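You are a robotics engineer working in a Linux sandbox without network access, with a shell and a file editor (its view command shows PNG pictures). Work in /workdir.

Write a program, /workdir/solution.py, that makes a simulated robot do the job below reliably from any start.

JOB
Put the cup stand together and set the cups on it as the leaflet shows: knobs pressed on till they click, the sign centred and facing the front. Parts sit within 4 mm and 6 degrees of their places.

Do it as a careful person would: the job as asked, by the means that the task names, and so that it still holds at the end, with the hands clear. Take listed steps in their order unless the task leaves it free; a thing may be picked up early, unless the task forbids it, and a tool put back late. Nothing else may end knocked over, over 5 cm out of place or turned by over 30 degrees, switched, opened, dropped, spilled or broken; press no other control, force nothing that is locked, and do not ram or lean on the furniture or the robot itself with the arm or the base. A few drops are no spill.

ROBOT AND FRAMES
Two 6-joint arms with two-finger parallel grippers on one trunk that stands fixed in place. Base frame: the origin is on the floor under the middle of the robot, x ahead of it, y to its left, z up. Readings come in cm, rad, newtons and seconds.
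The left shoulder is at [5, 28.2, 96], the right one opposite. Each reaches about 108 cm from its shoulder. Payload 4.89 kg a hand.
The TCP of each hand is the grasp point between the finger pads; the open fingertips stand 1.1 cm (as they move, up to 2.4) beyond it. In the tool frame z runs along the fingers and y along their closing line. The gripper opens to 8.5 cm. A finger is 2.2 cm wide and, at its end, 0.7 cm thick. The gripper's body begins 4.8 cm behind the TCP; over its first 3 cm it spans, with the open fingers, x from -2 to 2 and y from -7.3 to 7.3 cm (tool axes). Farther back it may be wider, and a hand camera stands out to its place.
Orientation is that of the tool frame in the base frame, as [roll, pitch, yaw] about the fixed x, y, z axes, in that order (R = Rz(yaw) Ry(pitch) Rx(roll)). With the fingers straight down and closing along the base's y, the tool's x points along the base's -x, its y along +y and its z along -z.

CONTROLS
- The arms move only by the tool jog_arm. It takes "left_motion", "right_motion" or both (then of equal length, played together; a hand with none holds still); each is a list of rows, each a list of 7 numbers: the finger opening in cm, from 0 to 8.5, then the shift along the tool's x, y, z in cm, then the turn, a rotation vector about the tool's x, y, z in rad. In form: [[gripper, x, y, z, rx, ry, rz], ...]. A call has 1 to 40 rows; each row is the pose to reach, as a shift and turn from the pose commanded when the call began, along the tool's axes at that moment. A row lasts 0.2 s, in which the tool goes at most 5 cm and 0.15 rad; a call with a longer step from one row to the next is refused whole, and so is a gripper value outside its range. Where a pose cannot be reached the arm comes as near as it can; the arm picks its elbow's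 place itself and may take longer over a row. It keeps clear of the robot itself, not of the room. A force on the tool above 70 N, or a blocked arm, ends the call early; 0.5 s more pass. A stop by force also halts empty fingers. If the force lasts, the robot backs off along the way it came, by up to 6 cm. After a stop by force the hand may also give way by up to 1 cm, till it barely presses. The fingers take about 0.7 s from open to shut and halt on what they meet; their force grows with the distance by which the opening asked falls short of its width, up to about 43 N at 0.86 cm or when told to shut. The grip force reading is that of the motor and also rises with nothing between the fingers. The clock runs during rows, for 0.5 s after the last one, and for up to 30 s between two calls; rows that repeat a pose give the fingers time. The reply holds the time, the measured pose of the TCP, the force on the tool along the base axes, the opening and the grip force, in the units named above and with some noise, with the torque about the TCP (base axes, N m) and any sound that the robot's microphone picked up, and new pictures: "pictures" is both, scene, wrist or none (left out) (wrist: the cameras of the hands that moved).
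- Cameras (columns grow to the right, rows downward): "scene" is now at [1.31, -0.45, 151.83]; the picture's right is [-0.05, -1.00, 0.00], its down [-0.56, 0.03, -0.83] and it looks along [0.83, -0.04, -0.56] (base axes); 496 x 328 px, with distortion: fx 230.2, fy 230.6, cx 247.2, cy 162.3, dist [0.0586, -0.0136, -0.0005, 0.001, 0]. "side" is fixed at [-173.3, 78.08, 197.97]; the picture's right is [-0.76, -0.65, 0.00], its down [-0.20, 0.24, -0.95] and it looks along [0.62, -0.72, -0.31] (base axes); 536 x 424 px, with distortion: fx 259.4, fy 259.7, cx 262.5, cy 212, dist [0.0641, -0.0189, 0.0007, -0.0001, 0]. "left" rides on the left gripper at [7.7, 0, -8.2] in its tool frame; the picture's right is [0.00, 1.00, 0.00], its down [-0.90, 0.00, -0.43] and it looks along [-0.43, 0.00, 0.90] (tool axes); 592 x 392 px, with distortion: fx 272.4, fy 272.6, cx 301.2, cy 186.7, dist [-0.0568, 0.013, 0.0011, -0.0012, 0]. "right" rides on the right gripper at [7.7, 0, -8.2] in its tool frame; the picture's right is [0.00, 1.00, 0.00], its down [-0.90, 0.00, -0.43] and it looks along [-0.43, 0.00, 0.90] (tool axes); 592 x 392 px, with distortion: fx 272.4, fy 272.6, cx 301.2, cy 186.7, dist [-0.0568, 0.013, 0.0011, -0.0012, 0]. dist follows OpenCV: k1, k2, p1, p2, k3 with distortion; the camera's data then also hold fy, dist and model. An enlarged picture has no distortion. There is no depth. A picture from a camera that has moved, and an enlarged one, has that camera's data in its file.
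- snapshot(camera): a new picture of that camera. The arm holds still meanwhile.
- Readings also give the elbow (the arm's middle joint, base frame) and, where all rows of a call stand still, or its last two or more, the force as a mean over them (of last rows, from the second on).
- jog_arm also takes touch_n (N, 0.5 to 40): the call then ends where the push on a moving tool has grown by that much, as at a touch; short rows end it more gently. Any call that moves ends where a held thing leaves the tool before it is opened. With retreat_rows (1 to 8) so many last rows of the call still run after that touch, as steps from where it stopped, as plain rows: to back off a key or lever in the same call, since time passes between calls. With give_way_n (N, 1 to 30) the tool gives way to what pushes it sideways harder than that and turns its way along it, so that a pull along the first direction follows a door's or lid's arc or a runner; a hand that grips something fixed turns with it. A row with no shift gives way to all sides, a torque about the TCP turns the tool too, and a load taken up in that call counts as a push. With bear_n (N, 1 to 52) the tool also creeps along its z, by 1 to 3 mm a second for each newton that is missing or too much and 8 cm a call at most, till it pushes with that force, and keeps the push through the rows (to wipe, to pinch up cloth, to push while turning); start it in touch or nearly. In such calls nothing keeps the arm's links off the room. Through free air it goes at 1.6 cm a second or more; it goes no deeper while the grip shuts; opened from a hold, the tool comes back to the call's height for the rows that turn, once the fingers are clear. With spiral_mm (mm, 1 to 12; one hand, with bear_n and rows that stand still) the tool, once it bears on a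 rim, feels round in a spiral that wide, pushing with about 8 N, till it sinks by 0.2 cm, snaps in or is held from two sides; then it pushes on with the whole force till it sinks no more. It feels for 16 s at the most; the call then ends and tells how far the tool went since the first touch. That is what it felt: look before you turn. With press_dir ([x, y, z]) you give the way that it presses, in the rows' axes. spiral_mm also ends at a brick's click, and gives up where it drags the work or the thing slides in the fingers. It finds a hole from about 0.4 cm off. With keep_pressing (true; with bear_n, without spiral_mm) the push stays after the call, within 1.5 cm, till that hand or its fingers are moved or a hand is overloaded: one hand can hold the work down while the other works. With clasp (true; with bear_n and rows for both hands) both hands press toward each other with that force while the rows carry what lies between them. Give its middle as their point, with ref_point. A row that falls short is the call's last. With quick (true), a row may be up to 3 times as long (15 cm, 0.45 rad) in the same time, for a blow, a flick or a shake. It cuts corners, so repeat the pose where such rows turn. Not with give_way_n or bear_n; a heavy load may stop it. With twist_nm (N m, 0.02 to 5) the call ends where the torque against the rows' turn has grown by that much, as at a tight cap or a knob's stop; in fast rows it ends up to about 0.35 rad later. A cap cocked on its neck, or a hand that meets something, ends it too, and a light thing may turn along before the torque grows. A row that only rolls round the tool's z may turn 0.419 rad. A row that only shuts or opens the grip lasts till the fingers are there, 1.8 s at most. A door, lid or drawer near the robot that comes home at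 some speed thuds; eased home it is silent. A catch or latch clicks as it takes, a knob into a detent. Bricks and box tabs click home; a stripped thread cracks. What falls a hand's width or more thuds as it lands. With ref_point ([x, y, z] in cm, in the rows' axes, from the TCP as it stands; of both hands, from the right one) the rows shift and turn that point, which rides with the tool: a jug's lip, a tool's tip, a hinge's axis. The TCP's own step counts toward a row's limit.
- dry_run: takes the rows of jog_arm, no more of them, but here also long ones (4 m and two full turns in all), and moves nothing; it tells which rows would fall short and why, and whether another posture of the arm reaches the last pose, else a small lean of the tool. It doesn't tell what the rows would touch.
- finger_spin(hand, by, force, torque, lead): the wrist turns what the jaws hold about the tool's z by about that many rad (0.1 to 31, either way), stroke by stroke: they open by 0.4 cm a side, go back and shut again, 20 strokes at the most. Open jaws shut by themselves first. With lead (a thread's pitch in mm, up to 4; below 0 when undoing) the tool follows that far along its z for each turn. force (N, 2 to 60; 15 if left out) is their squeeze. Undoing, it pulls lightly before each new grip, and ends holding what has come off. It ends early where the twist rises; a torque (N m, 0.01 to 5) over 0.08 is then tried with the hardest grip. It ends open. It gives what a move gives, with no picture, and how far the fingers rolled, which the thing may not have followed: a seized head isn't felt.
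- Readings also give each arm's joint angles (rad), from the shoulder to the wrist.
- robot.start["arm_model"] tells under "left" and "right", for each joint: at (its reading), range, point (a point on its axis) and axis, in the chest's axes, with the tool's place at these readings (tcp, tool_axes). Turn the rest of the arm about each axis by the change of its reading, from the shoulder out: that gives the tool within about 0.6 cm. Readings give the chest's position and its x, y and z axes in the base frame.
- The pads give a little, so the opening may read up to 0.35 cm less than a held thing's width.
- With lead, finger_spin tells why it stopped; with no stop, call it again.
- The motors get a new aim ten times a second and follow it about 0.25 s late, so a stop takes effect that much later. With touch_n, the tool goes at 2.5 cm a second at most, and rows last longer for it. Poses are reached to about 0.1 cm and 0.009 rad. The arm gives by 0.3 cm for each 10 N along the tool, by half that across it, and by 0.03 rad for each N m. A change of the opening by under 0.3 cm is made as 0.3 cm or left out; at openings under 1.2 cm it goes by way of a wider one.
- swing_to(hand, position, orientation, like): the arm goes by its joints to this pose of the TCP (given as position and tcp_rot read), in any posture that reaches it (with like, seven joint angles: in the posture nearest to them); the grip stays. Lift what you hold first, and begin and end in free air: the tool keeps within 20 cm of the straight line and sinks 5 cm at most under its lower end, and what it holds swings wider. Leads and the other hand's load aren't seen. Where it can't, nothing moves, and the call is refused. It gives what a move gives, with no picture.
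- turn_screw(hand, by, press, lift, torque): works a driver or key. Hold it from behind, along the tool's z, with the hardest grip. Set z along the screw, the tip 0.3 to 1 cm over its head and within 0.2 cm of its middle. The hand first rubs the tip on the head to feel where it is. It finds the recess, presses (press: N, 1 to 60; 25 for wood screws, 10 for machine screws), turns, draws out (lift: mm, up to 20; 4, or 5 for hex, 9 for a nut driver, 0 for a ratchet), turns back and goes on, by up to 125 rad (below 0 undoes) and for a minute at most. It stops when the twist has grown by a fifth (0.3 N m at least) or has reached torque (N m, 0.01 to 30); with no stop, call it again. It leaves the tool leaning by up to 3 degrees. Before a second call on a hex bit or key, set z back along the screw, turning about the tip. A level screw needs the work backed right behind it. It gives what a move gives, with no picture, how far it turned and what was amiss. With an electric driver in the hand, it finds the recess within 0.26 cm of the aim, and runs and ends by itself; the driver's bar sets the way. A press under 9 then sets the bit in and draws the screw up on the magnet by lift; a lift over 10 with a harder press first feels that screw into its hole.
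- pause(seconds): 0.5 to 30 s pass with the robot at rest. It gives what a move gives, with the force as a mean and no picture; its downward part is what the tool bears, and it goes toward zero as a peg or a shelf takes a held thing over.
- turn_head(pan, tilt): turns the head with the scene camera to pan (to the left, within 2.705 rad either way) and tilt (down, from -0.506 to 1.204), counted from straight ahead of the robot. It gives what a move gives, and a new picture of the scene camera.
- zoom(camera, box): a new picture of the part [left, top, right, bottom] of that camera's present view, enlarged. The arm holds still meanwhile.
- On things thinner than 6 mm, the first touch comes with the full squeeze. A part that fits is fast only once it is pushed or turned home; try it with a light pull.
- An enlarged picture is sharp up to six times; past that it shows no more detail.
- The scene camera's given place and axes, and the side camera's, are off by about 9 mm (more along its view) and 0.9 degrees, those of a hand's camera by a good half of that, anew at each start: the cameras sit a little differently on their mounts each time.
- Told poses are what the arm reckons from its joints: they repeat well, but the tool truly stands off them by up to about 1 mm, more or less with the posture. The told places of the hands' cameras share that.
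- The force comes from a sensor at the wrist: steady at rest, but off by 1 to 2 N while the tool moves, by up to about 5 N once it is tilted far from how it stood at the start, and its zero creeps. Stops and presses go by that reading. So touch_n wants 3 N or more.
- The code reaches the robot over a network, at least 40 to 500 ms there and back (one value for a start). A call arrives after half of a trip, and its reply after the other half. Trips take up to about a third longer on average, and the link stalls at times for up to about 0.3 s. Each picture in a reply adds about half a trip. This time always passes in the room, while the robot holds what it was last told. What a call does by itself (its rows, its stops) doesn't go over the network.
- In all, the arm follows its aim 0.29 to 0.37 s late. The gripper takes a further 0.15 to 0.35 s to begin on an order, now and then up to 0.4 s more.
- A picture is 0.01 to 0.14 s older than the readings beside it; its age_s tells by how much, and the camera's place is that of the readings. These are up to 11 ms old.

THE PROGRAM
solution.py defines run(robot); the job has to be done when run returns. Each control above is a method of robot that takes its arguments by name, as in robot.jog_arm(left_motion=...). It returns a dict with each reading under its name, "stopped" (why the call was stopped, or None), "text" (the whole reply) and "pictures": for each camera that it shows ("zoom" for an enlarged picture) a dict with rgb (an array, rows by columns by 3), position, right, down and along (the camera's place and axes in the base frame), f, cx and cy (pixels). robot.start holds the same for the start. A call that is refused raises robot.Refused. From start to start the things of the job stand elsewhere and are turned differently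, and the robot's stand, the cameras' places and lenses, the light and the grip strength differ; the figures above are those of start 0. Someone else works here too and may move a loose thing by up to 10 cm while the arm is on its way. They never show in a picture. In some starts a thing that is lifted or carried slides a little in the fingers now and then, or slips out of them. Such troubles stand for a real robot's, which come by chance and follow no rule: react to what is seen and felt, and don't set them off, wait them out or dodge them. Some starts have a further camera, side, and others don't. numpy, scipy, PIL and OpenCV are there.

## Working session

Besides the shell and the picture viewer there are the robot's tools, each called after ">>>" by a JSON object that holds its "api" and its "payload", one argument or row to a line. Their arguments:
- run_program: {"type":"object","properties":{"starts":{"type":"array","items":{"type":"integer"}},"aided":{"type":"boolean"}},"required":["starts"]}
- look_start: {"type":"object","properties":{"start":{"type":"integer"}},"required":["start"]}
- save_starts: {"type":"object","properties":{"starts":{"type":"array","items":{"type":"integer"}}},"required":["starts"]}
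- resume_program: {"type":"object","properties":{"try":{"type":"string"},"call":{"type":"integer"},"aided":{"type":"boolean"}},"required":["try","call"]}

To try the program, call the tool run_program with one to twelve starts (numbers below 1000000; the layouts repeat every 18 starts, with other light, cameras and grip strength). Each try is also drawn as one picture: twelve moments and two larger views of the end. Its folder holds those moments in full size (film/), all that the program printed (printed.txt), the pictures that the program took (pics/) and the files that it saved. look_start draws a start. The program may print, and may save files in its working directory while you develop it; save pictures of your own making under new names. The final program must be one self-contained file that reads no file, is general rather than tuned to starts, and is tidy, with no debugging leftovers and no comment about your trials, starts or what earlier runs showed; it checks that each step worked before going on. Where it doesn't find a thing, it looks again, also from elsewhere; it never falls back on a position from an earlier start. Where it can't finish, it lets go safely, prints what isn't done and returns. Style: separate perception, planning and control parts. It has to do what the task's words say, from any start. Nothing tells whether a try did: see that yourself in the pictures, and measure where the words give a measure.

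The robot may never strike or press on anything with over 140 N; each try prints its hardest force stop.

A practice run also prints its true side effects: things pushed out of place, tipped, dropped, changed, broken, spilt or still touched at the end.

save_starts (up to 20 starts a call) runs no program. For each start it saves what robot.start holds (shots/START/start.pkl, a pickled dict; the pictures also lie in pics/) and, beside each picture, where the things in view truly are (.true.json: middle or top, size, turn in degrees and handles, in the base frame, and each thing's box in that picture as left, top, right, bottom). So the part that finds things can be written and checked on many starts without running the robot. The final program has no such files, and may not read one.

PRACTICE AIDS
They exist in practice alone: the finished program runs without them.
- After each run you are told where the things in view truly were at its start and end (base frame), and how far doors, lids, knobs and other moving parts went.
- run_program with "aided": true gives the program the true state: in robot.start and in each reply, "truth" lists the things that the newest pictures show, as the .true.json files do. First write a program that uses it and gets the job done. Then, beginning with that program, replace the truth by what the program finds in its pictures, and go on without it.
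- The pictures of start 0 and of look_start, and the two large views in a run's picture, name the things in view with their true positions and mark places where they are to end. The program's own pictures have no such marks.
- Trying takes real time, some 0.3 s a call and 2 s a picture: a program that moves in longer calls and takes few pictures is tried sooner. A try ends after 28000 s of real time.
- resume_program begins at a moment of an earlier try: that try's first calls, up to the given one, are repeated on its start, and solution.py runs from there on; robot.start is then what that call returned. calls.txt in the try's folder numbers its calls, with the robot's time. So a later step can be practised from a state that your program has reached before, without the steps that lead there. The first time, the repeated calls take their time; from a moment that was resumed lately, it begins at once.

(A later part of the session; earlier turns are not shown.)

```bash
cd /workdir/dev && wc -l src/*.py && cat src/a_geometry.py src/b_parts.py
```

```text
   319 src/a_geometry.py
   187 src/b_parts.py
    61 src/c_picture.py
   123 src/d1_fit.py
   193 src/d2_search.py
   331 src/d3_scene.py
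   131 src/e_arm.py
   318 src/f1_grips.py
    35 src/f2_views.py
   115 src/g_control.py
   410 src/h_job.py
  2223 total
"""Puts the cup stand together and sets the cups on it.

Lengths are in cm, angles in rad, forces in N.  A pose is a 4 x 4 matrix.
The file has five parts: geometry, perception, planning, control and the job.
"""
import collections
import contextlib
import copy
import functools
import itertools
import math
from dataclasses import dataclass, field

import cv2
import numpy as np
from scipy.spatial.transform import Rotation

# =============================================================================
# GEOMETRY
# =============================================================================

UP = np.array([0.0, 0.0, 1.0])
QUARTER = math.pi / 2


def pose(position=(0, 0, 0), rotation=None):
    matrix = np.eye(4)
    matrix[:3, 3] = position
    if rotation is not None:
        matrix[:3, :3] = rotation
    return matrix


def turn(vector):
    """The rotation matrix of a rotation vector."""
    return cv2.Rodrigues(np.asarray(vector, float))[0]


def turn_vector(rotation):
    return Rotation.from_matrix(rotation).as_rotvec()


def twist(vector):
    """The pose of a shift and a rotation vector."""
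    return pose(vector[:3], turn(vector[3:6]))


def shift(x=0.0, y=0.0, z=0.0):
    return pose((x, y, z))


def upright(x, y, z, yaw=0.0):
    return pose((x, y, z), turn((0, 0, yaw)))


def inverse(matrix):
    return pose(-matrix[:3, :3].T @ matrix[:3, 3], matrix[:3, :3].T)


def rigid(matrix):
    """The pose without the skew that rounding leaves."""
    u, _, v = np.linalg.svd(matrix[:3, :3])
    return pose(matrix[:3, 3], u @ v)


def apply(matrix, points):
    return np.asarray(points, float) @ matrix[:3, :3].T + matrix[:3, 3]


def about(pivot, motion):
    """The motion, given in the pivot's frame, in the frame of the room."""
    return pivot @ motion @ inverse(pivot)


def yaw_of(matrix):
    return math.atan2(matrix[1, 0], matrix[0, 0])


def lean_of(matrix):
    return math.acos(min(1.0, matrix[2, 2]))


def wrap(angle, period=2 * math.pi):
    return (angle + period / 2) % period - period / 2


def norm(vector):
    return float(np.linalg.norm(vector))


def unit(vectors):
    vectors = np.asarray(vectors, float)
    return vectors / np.maximum(np.linalg.norm(vectors, axis=-1, keepdims=True), 1e-9)


def apart(a, b):
    """The distance between two poses, seen from above."""
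    return norm(a[:2, 3] - b[:2, 3])


@dataclass
class Solid:
    """A union of boxes: the poses of their middles and their half sizes."""
    poses: np.ndarray
    halves: np.ndarray

    @staticmethod
    def of(*spans):
        """From the x, y and z ranges of each box."""
        spans = np.array(spans, float).reshape(-1, 3, 2)
        poses = np.tile(np.eye(4), (len(spans), 1, 1))
        poses[:, :3, 3] = spans.mean(2)
        return Solid(poses, np.abs(spans[..., 1] - spans[..., 0]) / 2)

    @staticmethod
    def round(radius, low, high):
        """An eight-sided stand-in for an upright cylinder."""
        bar = Solid.of(((-radius, radius), (-0.414 * radius, 0.414 * radius), (low, high)))
        return Solid.union(bar.moved(upright(0, 0, 0, k * math.pi / 4)) for k in range(4))

    @staticmethod
    def union(solids):
        solids = [Solid.of(), *solids]
        return Solid(np.concatenate([s.poses for s in solids]), np.concatenate([s.halves for s in solids]))

    def __add__(self, other):
        return Solid.union((self, other))

    def moved(self, matrix):
        return Solid(matrix @ self.poses, self.halves)

    def grown(self, margin):
        return Solid(self.poses, self.halves + margin)

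    def corners(self):
        signs = np.array(list(itertools.product((-1, 1), repeat=3)))
        arms = np.einsum("nij,nkj->nki", self.poses[:, :3, :3], signs * self.halves[:, None])
        return (arms + self.poses[:, None, :3, 3]).reshape(-1, 3)

    def contains(self, points):
        local = (points - self.poses[:, None, :3, 3]) @ self.poses[:, :3, :3]
        return (np.abs(local) <= self.halves[:, None]).all(-1).any(0)

    def hides(self, eye, points):
        """For each point, whether a box lies between it and the eye."""
        start = np.einsum("ni,nij->nj", eye - self.poses[:, :3, 3], self.poses[:, :3, :3])[:, None]
        ray = (points - eye) @ self.poses[:, :3, :3]
        ray = np.where(np.abs(ray) < 1e-9, 1e-9, ray)
        a, b = (-self.halves[:, None] - start) / ray, (self.halves[:, None] - start) / ray
        enter, leave = np.minimum(a, b).max(-1), np.maximum(a, b).min(-1)
        return ((enter < leave) & (enter < 1) & (leave > 0)).any(0)

    def gap(self, other, enough=5.0):
        """The clearance from another solid, below zero where they overlap."""
        def extent(solid):
            return np.einsum("nij,nj->ni", np.abs(solid.poses[:, :3, :3]), solid.halves)

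        offset = other.poses[None, :, :3, 3] - self.poses[:, None, :3, 3]
        i, j = np.nonzero((np.abs(offset) - extent(self)[:, None] - extent(other)[None]).max(-1) < enough)
        if not len(i):
            return enough
        a, b = self.poses[i, :3, :3], other.poses[j, :3, :3]
        a_rows, b_rows = a.transpose(0, 2, 1), b.transpose(0, 2, 1)
        axes = unit(np.hstack([a_rows, b_rows, np.cross(a_rows[:, :, None], b_rows[:, None]).reshape(-1, 9, 3)]))
        split = (np.abs(axes @ offset[i, j, :, None]) - np.abs(axes @ a) @ self.halves[i, :, None]
                 - np.abs(axes @ b) @ other.halves[j, :, None])[..., 0]
        split[np.linalg.norm(axes, axis=2) < 0.5] = -np.inf
        return min(enough, float(split.max(1).min()))


# An edge sample is one row: its middle, half of its extent, the normals of the
# two faces that meet there, a vector to its outer side, the tone of that side
# (1 lighter, -1 darker, 0 either) and its weight.
MID, EXTENT, FACE_A, FACE_B, OUTWARD = (slice(k, k + 3) for k in range(0, 15, 3))
TONE, WEIGHT = 15, 16


def edge(a, b, face_a, face_b, outward=None, tone=0, weight=1.0, step=0.8):
    a, b = np.array(a, float), np.array(b, float)
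    length = norm(b - a)
    count = max(1, round(length / step))
    trim = min(0.12 / length, 0.2)
    rows = np.zeros((count, 17))
    rows[:, MID] = a + (trim + (np.arange(count)[:, None] + 0.5) / count * (1 - 2 * trim)) * (b - a)
    rows[:, EXTENT] = (b - a) * (1 - 2 * trim) / count * 0.45
    rows[:, FACE_A], rows[:, FACE_B] = face_a, face_b
    rows[:, OUTWARD] = unit(np.add(face_a, face_b) if outward is None else outward)
    rows[:, TONE], rows[:, WEIGHT] = tone, weight
    return rows


def prism_edges(outline, axis, low, high, tone=0, step=0.8, bevel=0.0):
    """Edges of an anticlockwise outline that is drawn out along a coordinate axis."""
    def lift(point, height):
        return np.roll([height, *point], axis)

    rows = []
    outline = np.array(outline, float)
    ways = unit(np.roll(outline, -1, 0) - outline)
    faces = [lift((way[1], -way[0]), 0) for way in ways]
    for k, (a, b) in enumerate(zip(outline, np.roll(outline, -1, 0))):
        for height, sign in ((low, -1), (high, 1)):
            rows.append(edge(lift(a, height), lift(b, height), faces[k], lift((0, 0), sign), None, tone, 1, step))
        if ways[k - 1, 0] * ways[k, 1] > ways[k - 1, 1] * ways[k, 0]:
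            rows.append(edge(lift(a, low), lift(a, high), faces[k - 1], faces[k], None, tone, 1, step))
    rows = np.vstack(rows)
    rows[:, MID] -= bevel * rows[:, OUTWARD]
    return rows


def box_edges(x, y, z, **options):
    return prism_edges([(x[0], y[0]), (x[1], y[0]), (x[1], y[1]), (x[0], y[1])], 2, *z, **options)


def hollow_edges(x, y, z, weight=1.0, step=0.8):
    """The rim of a dark rectangular hollow in an upward face."""
    corners = np.array([(x[0], y[0], z), (x[1], y[0], z), (x[1], y[1], z), (x[0], y[1], z)], float)
    return np.vstack([edge(a, b, UP, UP, np.cross(b - a, UP), 1, weight, step)
                      for a, b in zip(corners, np.roll(corners, -1, 0))])


def ring_edges(centre, radius, wall=0, cap=1, tone=0, weight=1.0, count=20):
    """A level circle: on a flat face, or where a cap meets a wall that faces outward."""
    angles = (np.arange(count) + 0.5) * 2 * math.pi / count
    out = np.stack([np.cos(angles), np.sin(angles), 0 * angles], 1)
    rows = np.zeros((count, 17))
    rows[:, MID] = np.array(centre) + radius * out
    rows[:, EXTENT] = np.cross(UP, out) * radius * 2 / count
    rows[:, FACE_A] = cap * UP
    rows[:, FACE_B] = out if wall else cap * UP
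    rows[:, OUTWARD], rows[:, TONE], rows[:, WEIGHT] = out, tone, weight
    return rows


def lathe_edges(centre, profile, eye, tone=0, weight=1.0, count=24):
    """The outline, seen from the eye, of a body turned from (radius, height) pairs; hollow stretches are left out."""
    angles = np.arange(48) * 2 * math.pi / 48
    circle = np.stack([np.cos(angles), np.sin(angles), 0 * angles], 1)
    points = np.vstack([np.array(centre) + radius * circle + height * UP for radius, height in profile])
    along = unit(points.mean(0) - eye)
    across = unit(np.cross(along, (0.3, 0.5, 0.1)))
    frame = np.array([across, np.cross(along, across), along])
    seen = (points - eye) @ frame.T
    flat = seen[:, :2] / seen[:, 2:] * 1000
    order = cv2.convexHull(flat.astype(np.float32), returnPoints=False)[:, 0]
    order = np.append(order, order[0])
    way = np.append(0, np.cumsum(np.linalg.norm(np.diff(flat[order], axis=0), axis=1)))

    def at(offset):
        marks = (np.arange(count) + 0.5 + offset) / count * way[-1]
        return np.stack([np.interp(marks, way, points[order, k]) for k in range(3)], 1)

    rows = np.zeros((count, 17))
    rows[:, MID], rows[:, EXTENT] = at(0), (at(0.3) - at(-0.3)) / 2
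    rows[:, FACE_A] = rows[:, FACE_B] = -along
    outward = unit(np.cross(rows[:, EXTENT], rows[:, MID] - eye))
    rows[:, OUTWARD] = outward * np.sign((outward * (rows[:, MID] - points.mean(0))).sum(1))[:, None]
    rows[:, TONE], rows[:, WEIGHT] = tone, weight
    x, y, z = (rows[:, MID] - centre).T
    radii, heights = np.transpose(profile)
    return rows[np.hypot(x, y) < np.interp(z, heights, radii) + 0.04]


def moved_edges(rows, matrix):
    rows = rows.copy()
    rows[:, :TONE] = (rows[:, :TONE].reshape(-1, 3) @ matrix[:3, :3].T).reshape(-1, TONE)
    rows[:, MID] += matrix[:3, 3]
    return rows


@dataclass(eq=False)
class Shape:
    """A part's form in its own frame, whose origin is the middle of its underside."""
    name: str
    solid: Solid
    edges: np.ndarray = field(default_factory=lambda: np.zeros((0, 17)))
    lathes: list = field(default_factory=list)
    screen: Solid = None
    symmetry: int = 1

    def __post_init__(self):
        self.screen = self.screen or self.solid.grown(-0.06)
        self.corners = self.solid.corners()

    def outline(self, place, eye):
        """The edge samples that show from the eye while the part is at that place."""
        eye = apply(inverse(place), eye)
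        rows = np.vstack([self.edges] + [lathe_edges(c, profile, eye, *rest) for c, profile, *rest in self.lathes])
        sight = unit(eye - rows[:, MID])
        a, b = (rows[:, FACE_A] * sight).sum(1), (rows[:, FACE_B] * sight).sum(1)
        crease = (a > 0) & (b > 0) & ((rows[:, FACE_A] * rows[:, FACE_B]).sum(1) < 0.9)
        keep = (np.maximum(a, b) > 0) & ~(crease & (np.minimum(a, b) < 0.25))
        rows[crease, TONE] = 0
        rows[crease, WEIGHT] *= 0.3
        return moved_edges(rows[keep & ~self.screen.hides(eye, rows[:, MID])], place)


@dataclass(eq=False)
class Thing:
    shape: Shape
    pose: np.ndarray
    colour: str = ""

    @property
    def name(self):
        return f"{self.colour} {self.shape.name}".strip()

    def solid(self):
        return self.shape.solid.moved(self.pose)

    def corners(self):
        return apply(self.pose, self.shape.corners)

    def middle(self):
        corners = self.shape.corners
        return apply(self.pose, (corners.min(0) + corners.max(0)) / 2)

    def moved(self, motion):
        return Thing(self.shape, motion @ self.pose, self.colour)


# ---- The kit.  In every part's frame, y points to the back of the stand. ----

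STEPS = ((-6.0, 3.0), (0.0, 6.5), (6.0, 10.0))
PEG_RADIUS, PEG_HEIGHT = 0.4, 2.2
SLOT_DEPTH = 2.25


def make_base():
    size = ((-13.5, 13.5), (-11.75, 11.75), (0, 2))
    edges = [box_edges(*size, bevel=0.01)]
    for x in (-10, 10):
        edges.append(hollow_edges((x - 0.82, x + 0.82), (-10.52, 7.52), 2))
        edges.append(hollow_edges((x - 0.82, x + 0.82), (8.88, 10.52), 2, step=0.5))
    return Shape("base", Solid.of(size), np.vstack(edges))


def make_side():
    outline = [(-9, 0), (9, 0)] + [(y + end, top) for y, top in STEPS[::-1] for end in (3, -3)]
    treads = [edge((-0.7, y + end, top), (0.7, y + end, top), UP, UP, (0, end, 0), step=0.3)
              for y, top in STEPS for end in (-2.98, 2.98)]
    edges = np.vstack([prism_edges(outline, 0, -0.8, 0.8, bevel=0.02), *treads])
    body = Solid.of(*[((-0.8, 0.8), (y - 3, 9), (0, top)) for y, top in STEPS])
    pegs = Solid.of(*[((-0.4, 0.4), (y - 0.4, y + 0.4), (top, top + PEG_HEIGHT)) for y, top in STEPS])
    profile = [(PEG_RADIUS, 0), (PEG_RADIUS, PEG_HEIGHT - 0.3), (0.22, PEG_HEIGHT)]
    lathes = [((0, y, top), profile, -1, 1.0, 14) for y, top in STEPS]
    return Shape("side", body + pegs, edges, lathes, body.grown(-0.06) + pegs.grown(-0.14))


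def make_shelf():
    size = ((-13, 13), (-2.8, 2.8), (0, 1.2))
    edges = [box_edges(*size, tone=-1, bevel=0.02)]
    for sign in (-1, 1):
        edges.append(ring_edges((10 * sign, 0, 1.2), 0.43, tone=1, count=10))
        edges.append(ring_edges((4 * sign, 0, 1.2), 1.625, weight=0.6))
    return Shape("shelf", Solid.of(size), np.vstack(edges), symmetry=2)


def make_knob():
    profile = [(0.89, 0), (0.89, 1.6), (0.86, 1.75), (0.77, 1.88), (0.65, 1.97), (0.5, 2.0)]
    return Shape("knob", Solid.round(0.9, 0, 2), lathes=[((0, 0, 0), profile, 1)],
                 screen=Solid.round(0.7, 0.05, 1.8), symmetry=24)


def make_post():
    outline = [(-0.8, 0), (0.8, 0), (0.8, 19), (0.28, 19), (0.28, 19 - SLOT_DEPTH),
               (-0.28, 19 - SLOT_DEPTH), (-0.28, 19), (-0.8, 19)]
    across = (-0.8, 0.8)
    solid = Solid.of((across, across, (0, 19 - SLOT_DEPTH)), (across, (-0.8, -0.28), (0, 19)),
                     (across, (0.28, 0.8), (0, 19)))
    return Shape("post", solid, prism_edges(outline, 0, *across, bevel=0.03, step=0.7), symmetry=2)


def make_sign():
    size = ((-12.5, 12.5), (-0.25, 0.25), (0, 5.5))
    return Shape("sign", Solid.of(size), box_edges(*size, bevel=0.01))


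def make_cup():
    profile = [(1.48, 0), (1.48, 0.35), (2.2, 1.3), (2.5, 3.0), (2.48, 3.1), (2.38, 3.2)]
    near_lip = ring_edges((0, 0, 3.17), 2.21, wall=1, cap=0, count=30)
    return Shape("cup", Solid.round(2.5, 0, 3.2), near_lip, [((0, 0, 0), profile, 0, 1.0, 48)],
                 Solid.round(1.75, 1.0, 2.6), symmetry=24)


def make_block(name, size):
    return Shape(name, Solid.of(size), box_edges(*size))


BASE, SIDE, SHELF, KNOB, POST, SIGN, CUP = (
    make_base(), make_side(), make_shelf(), make_knob(), make_post(), make_sign(), make_cup())
RACK = make_block("rack", ((-5.2, 5.2), (-16, 10), (0, 2.5)))
HOLDER = make_block("sign holder", ((-13.5, 13.5), (-1.8, 1.8), (0, 1.8)))
LEAFLET_FOOT = make_block("leaflet", ((-21.5, 21.5), (-2, 2), (0, 0.4)))
LEAFLET = Shape("leaflet", Solid.of(((-21, 21), (0, 4), (0, 30))).moved(pose((0, -2, 0), turn((-0.4, 0, 0)))))

# What comes packed in the rack and in the holder, and where.
PACKED = {
    RACK: [(SIDE, shift(x, 0, 1.5)) for x in (-2.8, 2.8)] + [(POST, shift(x, -13, 0.5)) for x in (-2.8, 2.8)],
    HOLDER: [(SIGN, shift(0, 0, 0.6))],
}


def resting(shape, roll=0.0, pitch=0.0, spin=0.0):
    """The pose in which the part, turned so, lies on a level surface with its middle over the origin."""
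    place = pose(rotation=turn((roll, pitch, 0)) @ turn((0, 0, spin)))
    corners = apply(place, shape.corners)
    return shift(*-(corners.min(0) + corners.max(0))[:2] / 2, -corners[:, 2].min()) @ place


# The ways in which a part may come to lie besides upright.
FALLEN = {
    SIDE: [resting(SIDE, pitch=QUARTER), resting(SIDE, pitch=-QUARTER)],
    SHELF: [],
    KNOB: [resting(KNOB, pitch=QUARTER), resting(KNOB, pitch=math.pi)],
    POST: [resting(POST, pitch=QUARTER), resting(POST, pitch=QUARTER, spin=QUARTER)],
    SIGN: [resting(SIGN, roll=-QUARTER), resting(SIGN, roll=QUARTER)],
    CUP: [shift(z=-0.45) @ resting(CUP, pitch=1.4), resting(CUP, pitch=math.pi)],
}


@dataclass(eq=False)
class Seat:
    """Where the leaflet puts a part, in the frame of the base, and how deep it goes in.

    A part that leans by more than the seat allows has caught on its rim.
    """
    shape: Shape
    pose: np.ndarray
    depth: float
    colour: str = ""
    lean: float = 0.06
    part: Thing = None

    @property
    def name(self):
        return f"{self.colour} {self.shape.name}".strip()


def leaflet_steps():
    """The steps of the leaflet, each a list of seats."""
    shelves = [shift(0, y - 1.5, 1.2 + top) for y, top in STEPS]
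    steps = [
        [Seat(SIDE, shift(x, -1.5, 1.2), 0.8, lean=0.023) for x in (-10, 10)],
        [Seat(SHELF, shelf, PEG_HEIGHT) for shelf in shelves],
        [Seat(KNOB, shelf @ shift(x, 0, 1.2), 1.0) for shelf in shelves[::-1] for x in (-10, 10)],
        [Seat(POST, shift(x, 9.7, 0.4), 1.6) for x in (-10, 10)],
        [Seat(SIGN, shift(0, 9.7, 19.4 - SLOT_DEPTH), SLOT_DEPTH)],
    ]
    for colour, shelf in zip(("red", "white", "green"), shelves[::-1]):
        steps.append([Seat(CUP, shelf @ shift(x, 0, 0.8), 0.4, colour) for x in (-4, 4)])
    return steps


# ---- The robot ----

SHOULDERS = {"left": np.array([6.0, 42.0, 96.0]), "right": np.array([6.0, -42.0, 96.0])}
UPPER_ARM, FOREARM, WRIST_OFFSET, WRIST_LINK, HAND_LENGTH = 42.5, 39.2, 13.4, 10.0, 24.2
ROLL_LIMIT, SIDEWAYS_LIMIT = 2.95, 0.87
WIDE = 8.5
FINGERS_DOWN = np.diag([-1.0, 1.0, -1.0])
CAMERA = pose((7.68, 0, -8.13), np.array([[0, -0.9032, -0.4293], [1, 0, 0], [0, -0.4293, 0.9032]]))


def fingertip(opening):
    """How far the fingers reach beyond the TCP."""
    return math.sqrt(5.7 ** 2 - (opening / 2 - 0.63) ** 2) - 3.3


def fingers(opening):
    half, tip = opening / 2, fingertip(opening)
    knuckle = max(half + 3.3, 5.2)
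    spans = [((-2, 2), (-3.8, 3.8), (-8, -4.8))]
    for sign in (-1, 1):
        spans += [((-1.1, 1.1), (sign * half, sign * (half + 0.75)), (tip - 0.7, tip)),
                  ((-1.1, 1.1), (sign * half, sign * (half + 1.3)), (tip - 4, tip - 0.7)),
                  ((-1.4, 1.4), (sign * half, sign * (1.1 * half + 2.9)), (tip - 5.8, tip - 3.9)),
                  ((-2, 2), (sign * min(half, 3), sign * knuckle), (tip - 8, tip - 5.8)),
                  ((-2, 2), (sign * min(half, 3), sign * 7), (-8.5, tip - 8))]
    return Solid.of(*spans)


def pad_edges(opening):
    """The edges of the finger pads that the hand's own camera sees."""
    half, tip = opening / 2, fingertip(opening)
    x, y, z = np.eye(3)
    rows = np.vstack([
        edge((1.08, half + 0.17, tip - 3.5), (1.08, half + 0.17, tip - 0.4), x, x, -y, -1, step=0.4),
        edge((1.08, half + 0.72, tip - 3.5), (1.08, half + 0.72, tip - 0.4), x, x, y, step=0.4),
        edge((1.08, half + 0.15, tip - 0.28), (1.08, half + 0.75, tip - 0.28), x, x, z, step=0.15),
        edge((1.08, half + 0.15, tip - 3.71), (1.08, half + 0.75, tip - 3.71), x, x, -z, -1, step=0.15),
        edge((-1.05, half, tip - 3.4), (-1.05, half, tip - 0.7), x, x, -x, 1, step=0.4)])
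    return np.vstack([rows, moved_edges(rows, np.diag([1, -1, 1, 1]))])


HAND_BODY = Solid.of(((-3.8, 3.8), (-3.8, 3.8), (-24, -8)), ((-5.6, -3.3), (-2, 2), (-12.5, -8.2)),
                     ((6.5, 10.1), (-1.9, 1.9), (-11.4, -7.6)), ((3.7, 7), (-0.6, 0.6), (-13, -10)))


def gripper(opening):
    return fingers(opening) + HAND_BODY


def hand_pose(position, yaw=0.0, tilt=0.0):
    """Fingers down, then swung by the tilt away from the camera's side, then turned by the yaw."""
    return pose(position, turn((0, 0, yaw)) @ FINGERS_DOWN @ turn((0, -tilt, 0)))
```

```bash
cd /workdir/dev && cat src/h_job.py
```

```text
# =============================================================================
# THE JOB
# =============================================================================

TRIES = 8
LOOK_HEIGHT = 4.5
LOW = 17.0


class Job:
    def __init__(self, robot):
        self.hands = [Hand(robot, side) for side in ("left", "right")]
        self.scene = Scene(0.0)

    def do(self):
        """Fills the first empty seat, again and again.  After a setback it frees the hands and looks anew."""
        tries, trouble = collections.Counter(), None
        while True:
            seat = next(iter(self.scene.empty_seats()), None)
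            tries[seat] += 1
            if tries[seat] > TRIES:
                raise trouble or Setback("the work does not get on")
            try:
                if not self.scene.things:
                    self.survey()
                elif trouble or not seat:
                    self.free_hands()
                    self.look_again()
                seat, trouble = next(iter(self.scene.empty_seats()), None), None
                if not seat:
                    return
                self.fill(seat)
            except Setback as setback:
                trouble = setback

    def finish(self):
        """Leaves both hands empty and clear, as far as that can be done."""
        self.free_hands()
        for hand in self.hands:
            with contextlib.suppress(Setback):
                self.rest(hand)

    # ---- Getting about ----

    def go(self, hand, goal):
        """Takes a free way to the goal, and feels its way on the last stretch down among the things."""
        body = hand.body()
        route = hand.arm.route(hand.pose, goal, body, self.scene.obstacles(hand.load), 2 if hand.load else 4)
        if route is None:
            raise Setback("there is no free way")
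        route, descent = [hand.pose] + route, []
        while (len(route) > 1 and route[-1][2, 3] < route[-2][2, 3] - 0.3
               and body.moved(route[-1]).corners()[:, 2].min() < self.scene.height + LOW):
            descent.insert(0, route.pop())
        if route[1:] and not hand.follow(route[1:]) or descent and not hand.follow(descent, touch_n=2.5 * TOUCH):
            raise Setback(hand.stopped)
        if norm(hand.pose[:3, 3] - goal[:3, 3]) > 1:
            raise Setback("the arm fell short")

    def rest(self, hand):
        if apart(hand.pose, rest_pose(hand.arm)) > 1:
            self.go(hand, rest_pose(hand.arm))

    def travel(self, hand, goal):
        for other in self.hands:
            if other is not hand:
                self.rest(other)
        self.go(hand, goal)

    def free_hands(self):
        for hand, step in itertools.product(self.hands, (self.put_back, self.lay_down)):
            with contextlib.suppress(Setback):
                step(hand)

    # ---- Looking ----

    def look_at(self, hand, point, yaw, distance, tilt, points=None):
        floor = max(thing.corners()[:, 2].max() for thing in self.scene.things) + 2
        self.travel(hand, view_pose(hand.arm, point, yaw, distance, tilt, floor))
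        return hand.picture(points)

    def survey(self):
        """Finds the table and all that is on it, and calibrates the hands' cameras on the base."""
        pictures, albums = [], []
        for hand in self.hands:
            hand.mount = np.eye(4)
            hand.rise(SAFE_HEIGHT - 2 - hand.pose[2, 3], 4.0)
            for place in survey_poses(hand.arm):
                hand.move(place, 4.0)
                pictures.append(hand.picture())
            hand.move(rest_pose(hand.arm), 4.0)
        scene = self.scene = Scene(table_height(pictures))
        for hand in self.hands:
            albums.append([picture for picture in pictures if picture.hand is hand])
            hand.table_tint = table_tint(albums[-1], scene.height)
        survey = Survey(pictures, scene.height)
        scene.table = survey.table_outline()
        for scene.base in base_sightings(survey, scene):
            if calibrate(scene.base, [album + self.look_round_base(album[0].hand) for album in albums]):
                break
        else:
            raise Setback("the base was not found")
        scene.height, scene.centre, scene.things = scene.base.pose[2, 3], scene.base.pose[:2, 3].copy(), [scene.base]
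        survey = Survey(pictures, scene.height)
        scene.table = survey.table_outline()
        scene.leaflet = find_leaflet(survey, scene)
        find_packed(survey, scene)
        find_laid_out(survey, scene)
        scene.bare = survey.bare_table() | covered(Solid.union(thing.solid().grown(2.5) for thing in scene.things))
        self.search(pictures)

    def look_round_base(self, hand):
        base, pictures = self.scene.base, []
        for view in BASE_VIEWS:
            hand.move(view_pose(hand.arm, base.pose[:3, 3], *view, self.scene.height + 24), 4.0)
            pictures.append(hand.picture(base.corners()))
        hand.move(rest_pose(hand.arm), 4.0)
        return pictures

    def look_again(self):
        pictures = []
        for hand in self.hands:
            for place in survey_poses(hand.arm):
                self.travel(hand, place)
                pictures.append(hand.picture())
        refresh(self.scene, pictures)
        self.search(pictures)

    def search(self, pictures):
        """Looks, from more and more places, for the parts that are missing, and sees which way the sign faces."""
        scene = self.scene
        for hand in (None, *self.hands):
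            if hand and any(missing(scene, seat) for seat in scene.seats):
                views = search_views(hand.arm, np.append(scene.centre, scene.height))
                pictures = pictures + [self.look_at(hand, *view) for view in views]
            for seat in scene.seats:
                if missing(scene, seat) and seat is next(s for s in scene.seats if s.name == seat.name):
                    self.find_strays(Survey(pictures, scene.height), seat)
        for sign in scene.others(*scene.stand()):
            if sign.shape is SIGN:
                face_print(sign, self.look_at(self.hands[1], sign.middle(), 0, 34, 0.5, sign.corners()))

    def find_strays(self, survey, seat):
        """Takes a close look at each place where the pictures may show a missing part for the seat."""
        scene = self.scene
        find_packed(survey, scene)
        for thing in stray_sightings(survey, scene, seat)[:missing(scene, seat) + 2] if missing(scene, seat) else []:
            hand = min(self.hands, key=lambda hand: norm(hand.arm.shoulder - thing.middle()))
            around = thing.solid().grown(3.0).corners()
            pictures = [self.look_at(hand, thing.middle(), *view, around) for view in CHECK_VIEWS]
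            if identify(scene, thing, pictures):
                scene.things.append(thing)
            if not missing(scene, seat):
                break

    # ---- Handling a part ----

    def take(self, transfer):
        hand, thing, grip = transfer.hand, transfer.thing, transfer.grip
        hand.grip = grip.opening
        self.travel(hand, hand.arm.drawn_in(shift(z=LOOK_HEIGHT) @ transfer.start @ grip.pose))
        if not track(self.scene, [thing], [hand.picture(thing.corners())], ON_TABLE, 0.8):
            if thing.shape in (SHELF, KNOB, CUP):
                self.scene.forget(thing)
            raise Setback(f"the {thing.name} is not where it was")
        thing.pose = transfer.start = like_pose(thing.shape, thing.pose, transfer.start)
        hand.transfer = transfer
        hand.move(shift(z=3.0) @ thing.pose @ grip.pose, 1.0)
        if not hand.move(thing.pose @ grip.pose, 0.5, touch_n=TOUCH):
            raise Setback(f"the fingers met something beside the {thing.name}")
        hand.set_fingers(0)
        if not hand.holds():
            raise Setback(f"the fingers missed the {thing.name}")
        hand.load, hand.hold = thing, inverse(grip.pose)

    def lift(self, hand):
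        if not hand.rise(lift_out(hand.load), 0.5) or not hand.holds():
            raise Setback(f"the {hand.load.name} did not come up")

    def check_hold(self, hand, pictures):
        """Measures how the part lies in the fingers.  False if the pictures do not tell."""
        if not hand.holds():
            raise Setback(f"the {hand.load.name} has left the fingers")
        found = track_load(self.scene, hand.load, pictures, hand.pads())
        hand.hold = inverse(hand.pose) @ hand.load.pose
        return found

    def let_go(self, hand):
        opening, hand.load, hand.transfer = hand.transfer.grip.opening, None, None
        hand.set_fingers(opening)
        hand.move(hand.arm.drawn_in(shift(z=LOOK_HEIGHT) @ hand.pose, 0.5), 1.0)

    def lower(self, hand, home, depth):
        """Lowers the load, with care at the rim of a hollow so deep, until it rests.  Tells how far above home."""
        def proud():
            return hand.pose[2, 3] - home[2, 3]

        free = hand.sink(proud() - depth - 0.3) and hand.creep(proud() - max(depth - 0.5, 0)) and hand.sink(proud() + 0.7)
        if free or not hand.holds():
            raise Setback(f"the {hand.load.name} found nothing to rest on")
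        return proud()

    def feel_in(self, hand, home, depth):
        """Feels about for the hollow until the load rests at home, or well below where it rested on the rim."""
        spots, heights = pecks(home), {}
        while spots:
            spot = spots.pop(0)
            hand.settle(shift(*spot, hand.pose[2, 3] - home[2, 3]) @ home)
            heights[spot] = self.lower(hand, home, depth)
            inside = np.clip(max(heights.values()) - depth / 2, 0.1 + depth / 4, 0.8 * depth)
            if heights[spot] < inside:
                return True
            hand.rise(0.3 + depth * (heights[spot] < depth - 0.2), 0.4)
            spots = [tried for tried in heights if heights[tried] < inside] + spots
        return False

    def push_in(self, hand, home, depth):
        """Lowers the load until it rests, feels round in a spiral if that is on a rim, and presses it down."""
        def proud():
            return hand.pose[2, 3] - home[2, 3]

        if hand.sink(proud() + 0.7) or not hand.holds():
            raise Setback(f"the {hand.load.name} found nothing to rest on")
        if proud() > depth - 0.25:
            hand.press(10, spiral_mm=3)
        if proud() > 0.3:
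            hand.press(12, 1.0)
        return proud() < 0.45 * depth

    def put_down(self, hand, place, depth=0.0):
        """Sets the load down at the place, which may lie so deep in a hollow."""
        thing = hand.load
        self.travel(hand, shift(z=depth + HOVER) @ place @ inverse(hand.hold))
        self.check_hold(hand, [hand.picture(thing.corners())])
        home = place @ inverse(hand.hold)
        hand.settle(shift(z=depth + HOVER) @ home)
        if thing.shape in (SIDE, POST) and depth:
            down = self.feel_in(hand, home, depth)
        else:
            down = not hand.sink(depth + HOVER + 0.5) and hand.pose[2, 3] < home[2, 3] + 1.0
        if not down:
            raise Setback(f"the {thing.name} cannot be set down")
        self.let_go(hand)
        thing.pose = place

    def put_back(self, hand):
        """Empties the hand: a part that it still holds goes back to where it came from."""
        if hand.load:
            hand.set_fingers(0)
            if hand.holds():
                hand.rise(3.0)
                return self.put_down(hand, hand.transfer.start, lift_out(hand.load) - HOVER)
            self.scene.forget(hand.load)
        if hand.transfer:
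            self.let_go(hand)

    def lay_down(self, hand):
        """Lowers what the hand holds until it rests on something, and lets go."""
        if hand.load:
            drop = hand.load.corners()[:, 2].min() - self.scene.height + 0.5
            hand.move(shift(z=-drop) @ hand.pose, 0.3, touch_n=TOUCH)
            self.let_go(hand)

    def set_aside(self, transfer):
        hand, thing = transfer.hand, transfer.thing
        self.take(transfer)
        self.lift(hand)
        self.put_down(hand, transfer.goal)
        if not track(self.scene, [thing], [hand.picture(thing.corners())], ON_TABLE, 0.8):
            self.scene.forget(thing)
            raise Setback(f"the {thing.name} is not where it was put")

    # ---- The base ----

    def place_base(self):
        scene = self.scene
        site = plan_site(scene, self.hands)
        later = scene.foreseen(site, scene.steps[2][-1])
        for knob in sorted(scene.loose(scene.steps[2][-1]), key=lambda thing: thing.pose[0, 3]):
            if knob in in_the_way(scene, site) or taking_cost(later, self.hands, knob, knob.pose) > 6:
                transfer = plan_parking(scene, self.hands, knob, swept(scene.base, site), later)
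                if not transfer:
                    raise Setback("there is no room to set a knob aside")
                self.set_aside(transfer)
        if misfit(scene.base, site) < (0.5, 0.03):
            return
        transfer = plan_slide(scene, self.hands, site)
        if not transfer:
            raise Setback("the base cannot be slid")
        hand = transfer.hand
        self.take(transfer)
        hand.follow([place @ inverse(hand.hold) for place in slide(scene.base.pose, site, 0.6)[1:]])
        self.let_go(hand)
        scene.base.pose = site
        pictures = [self.look_at(hand, site[:3, 3], *view) for view in BASE_VIEWS[:2]]
        if not relocate(scene, [scene.base], Survey(pictures, scene.height)):
            raise Setback("the base is not where it was slid")

    # ---- Filling a seat ----

    def fill(self, seat):
        """Fills the seat, or takes one step toward that.  What lies loose on the stand is dealt with first."""
        scene = self.scene
        if missing(scene, seat):
            raise Setback(f"a {seat.name} was not found")
        riders = scene.riders()
        if not riders and scene.stand() == [scene.base]:
            self.place_base()
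        things = [thing for thing in scene.loose(seat) if thing in riders or not riders]
        transfer = things and plan_seat(scene, self.hands, seat, things)
        if transfer:
            return self.bring(transfer, seat)
        detours = [plan_stopover(scene, self.hands, thing, seat) for thing in things]
        detours += [plan_parking(scene, self.hands, thing, Solid.of(), scene) for thing in riders if not things]
        if not any(detours):
            raise Setback(f"the {seat.name} cannot be brought to its seat")
        self.set_aside(min(filter(None, detours), key=lambda transfer: transfer.cost))

    def bring(self, transfer, seat):
        hand, thing = transfer.hand, transfer.thing
        self.take(transfer)
        self.lift(hand)
        above = shift(z=seat.depth + HOVER) @ transfer.goal
        self.travel(hand, above @ inverse(hand.hold))
        for _ in range(3):
            if not self.line_up(hand, seat):
                self.look_from_higher(hand, seat)
            if self.insert(hand, seat):
                break
        else:
            raise Setback(f"the {seat.name} does not go in")
        self.let_go(hand)
        thing.pose = like_pose(seat.shape, self.scene.place_of(seat), thing.pose)
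        if not (seat.shape is KNOB and hand.sounds or self.sits_well(hand, seat, thing)):
            raise Setback(f"the {seat.name} is not seen to sit well")
        seat.part = thing

    def aim(self, hand, seat, height=0.0):
        """The tool's pose at which the held part would be so high over its seat."""
        place = self.scene.place_of(seat) @ shift(z=height)
        return like_pose(seat.shape, place, hand.load.pose) @ inverse(hand.hold)

    def measure(self, hand, seat, spread=SETTLED, slack=0.4):
        """Sees in one picture how the part lies in the fingers and where the stand is.  False if it does not tell."""
        scene, place = self.scene, self.scene.place_of(seat)
        around = np.vstack([hand.load.corners(), Solid.of(((-4, 4), (-4, 4), (-2, 0))).moved(place).corners()])
        pictures = [hand.picture(around)]
        return self.check_hold(hand, pictures) and track(scene, scene.stand(), pictures, spread, slack, place)

    def line_up(self, hand, seat):
        """Brings the held part to just above its seat.  False if the pictures are of no help in that."""
        for _ in range(3):
            if not self.measure(hand, seat):
                return False
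            goal = self.aim(hand, seat, seat.depth + HOVER)
            off, angle = misfit(hand.load, goal @ hand.hold)
            hand.settle(goal)
            if off < 0.3 and angle < 0.04:
                break
        return True

    def look_from_higher(self, hand, seat):
        self.go(hand, hand.arm.drawn_in(self.aim(hand, seat, seat.depth + HOVER + 6)))
        if not self.measure(hand, seat, ON_TABLE, 0.8):
            raise Setback(f"the {seat.name} and its seat cannot be made out")
        self.go(hand, self.aim(hand, seat, seat.depth + HOVER))

    def insert(self, hand, seat):
        """Lowers the part into its seat and presses it home.  False, with the part lifted again, if it does not go in."""
        home, hand.sounds = self.aim(hand, seat), ""
        done = (self.feel_in if seat.shape in (SIDE, POST, CUP) else self.push_in)(hand, home, seat.depth)
        proud = hand.pose[2, 3] - home[2, 3]
        if not done:
            hand.rise(seat.depth + HOVER - proud, 0.4)
        elif seat.shape is KNOB:
            for force in (20, 35, 52):
                if not hand.sounds:
                    hand.press(force, 1.4)
        elif seat.shape is not CUP and proud > 0.15:
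            hand.press(12, 1.0)
        return done

    def sits_well(self, hand, seat, thing):
        """Looks at the part, from one place after another, until it is seen to sit well."""
        scene, pictures = self.scene, []
        points = np.vstack([thing.corners(), Solid.of(((-7, 7), (-7, 7), (0, 0))).moved(thing.pose).corners()])
        for view in CHECK_VIEWS:
            pictures.append(self.look_at(hand, points.mean(0), *view, points))
            if seat.shape in (POST, SIGN) and len(pictures) < 2 or not track(scene, scene.stand(), pictures, ON_TABLE, 1.0):
                continue
            place = thing.pose = like_pose(seat.shape, scene.place_of(seat), thing.pose)
            guesses = tilts(thing, 0.14) if seat.shape is CUP else []
            if track(scene, [thing], pictures, IN_SEAT, 0.5, guesses=guesses) and is_seated(seat, place, thing):
                thing.pose = thing.pose if seat.shape in (POST, SIGN) else place
                return True
        return False


def run(robot):
    job = Job(robot)
    try:
        job.do()
    except Setback as setback:
        print(f"Stopped, because {setback}.")
    job.finish()
    undone = collections.Counter(seat.name for seat in job.scene.empty_seats())
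    if undone:
        print("Not in place:", ", ".join(f"{count} x {name}" for name, count in undone.items()))
```

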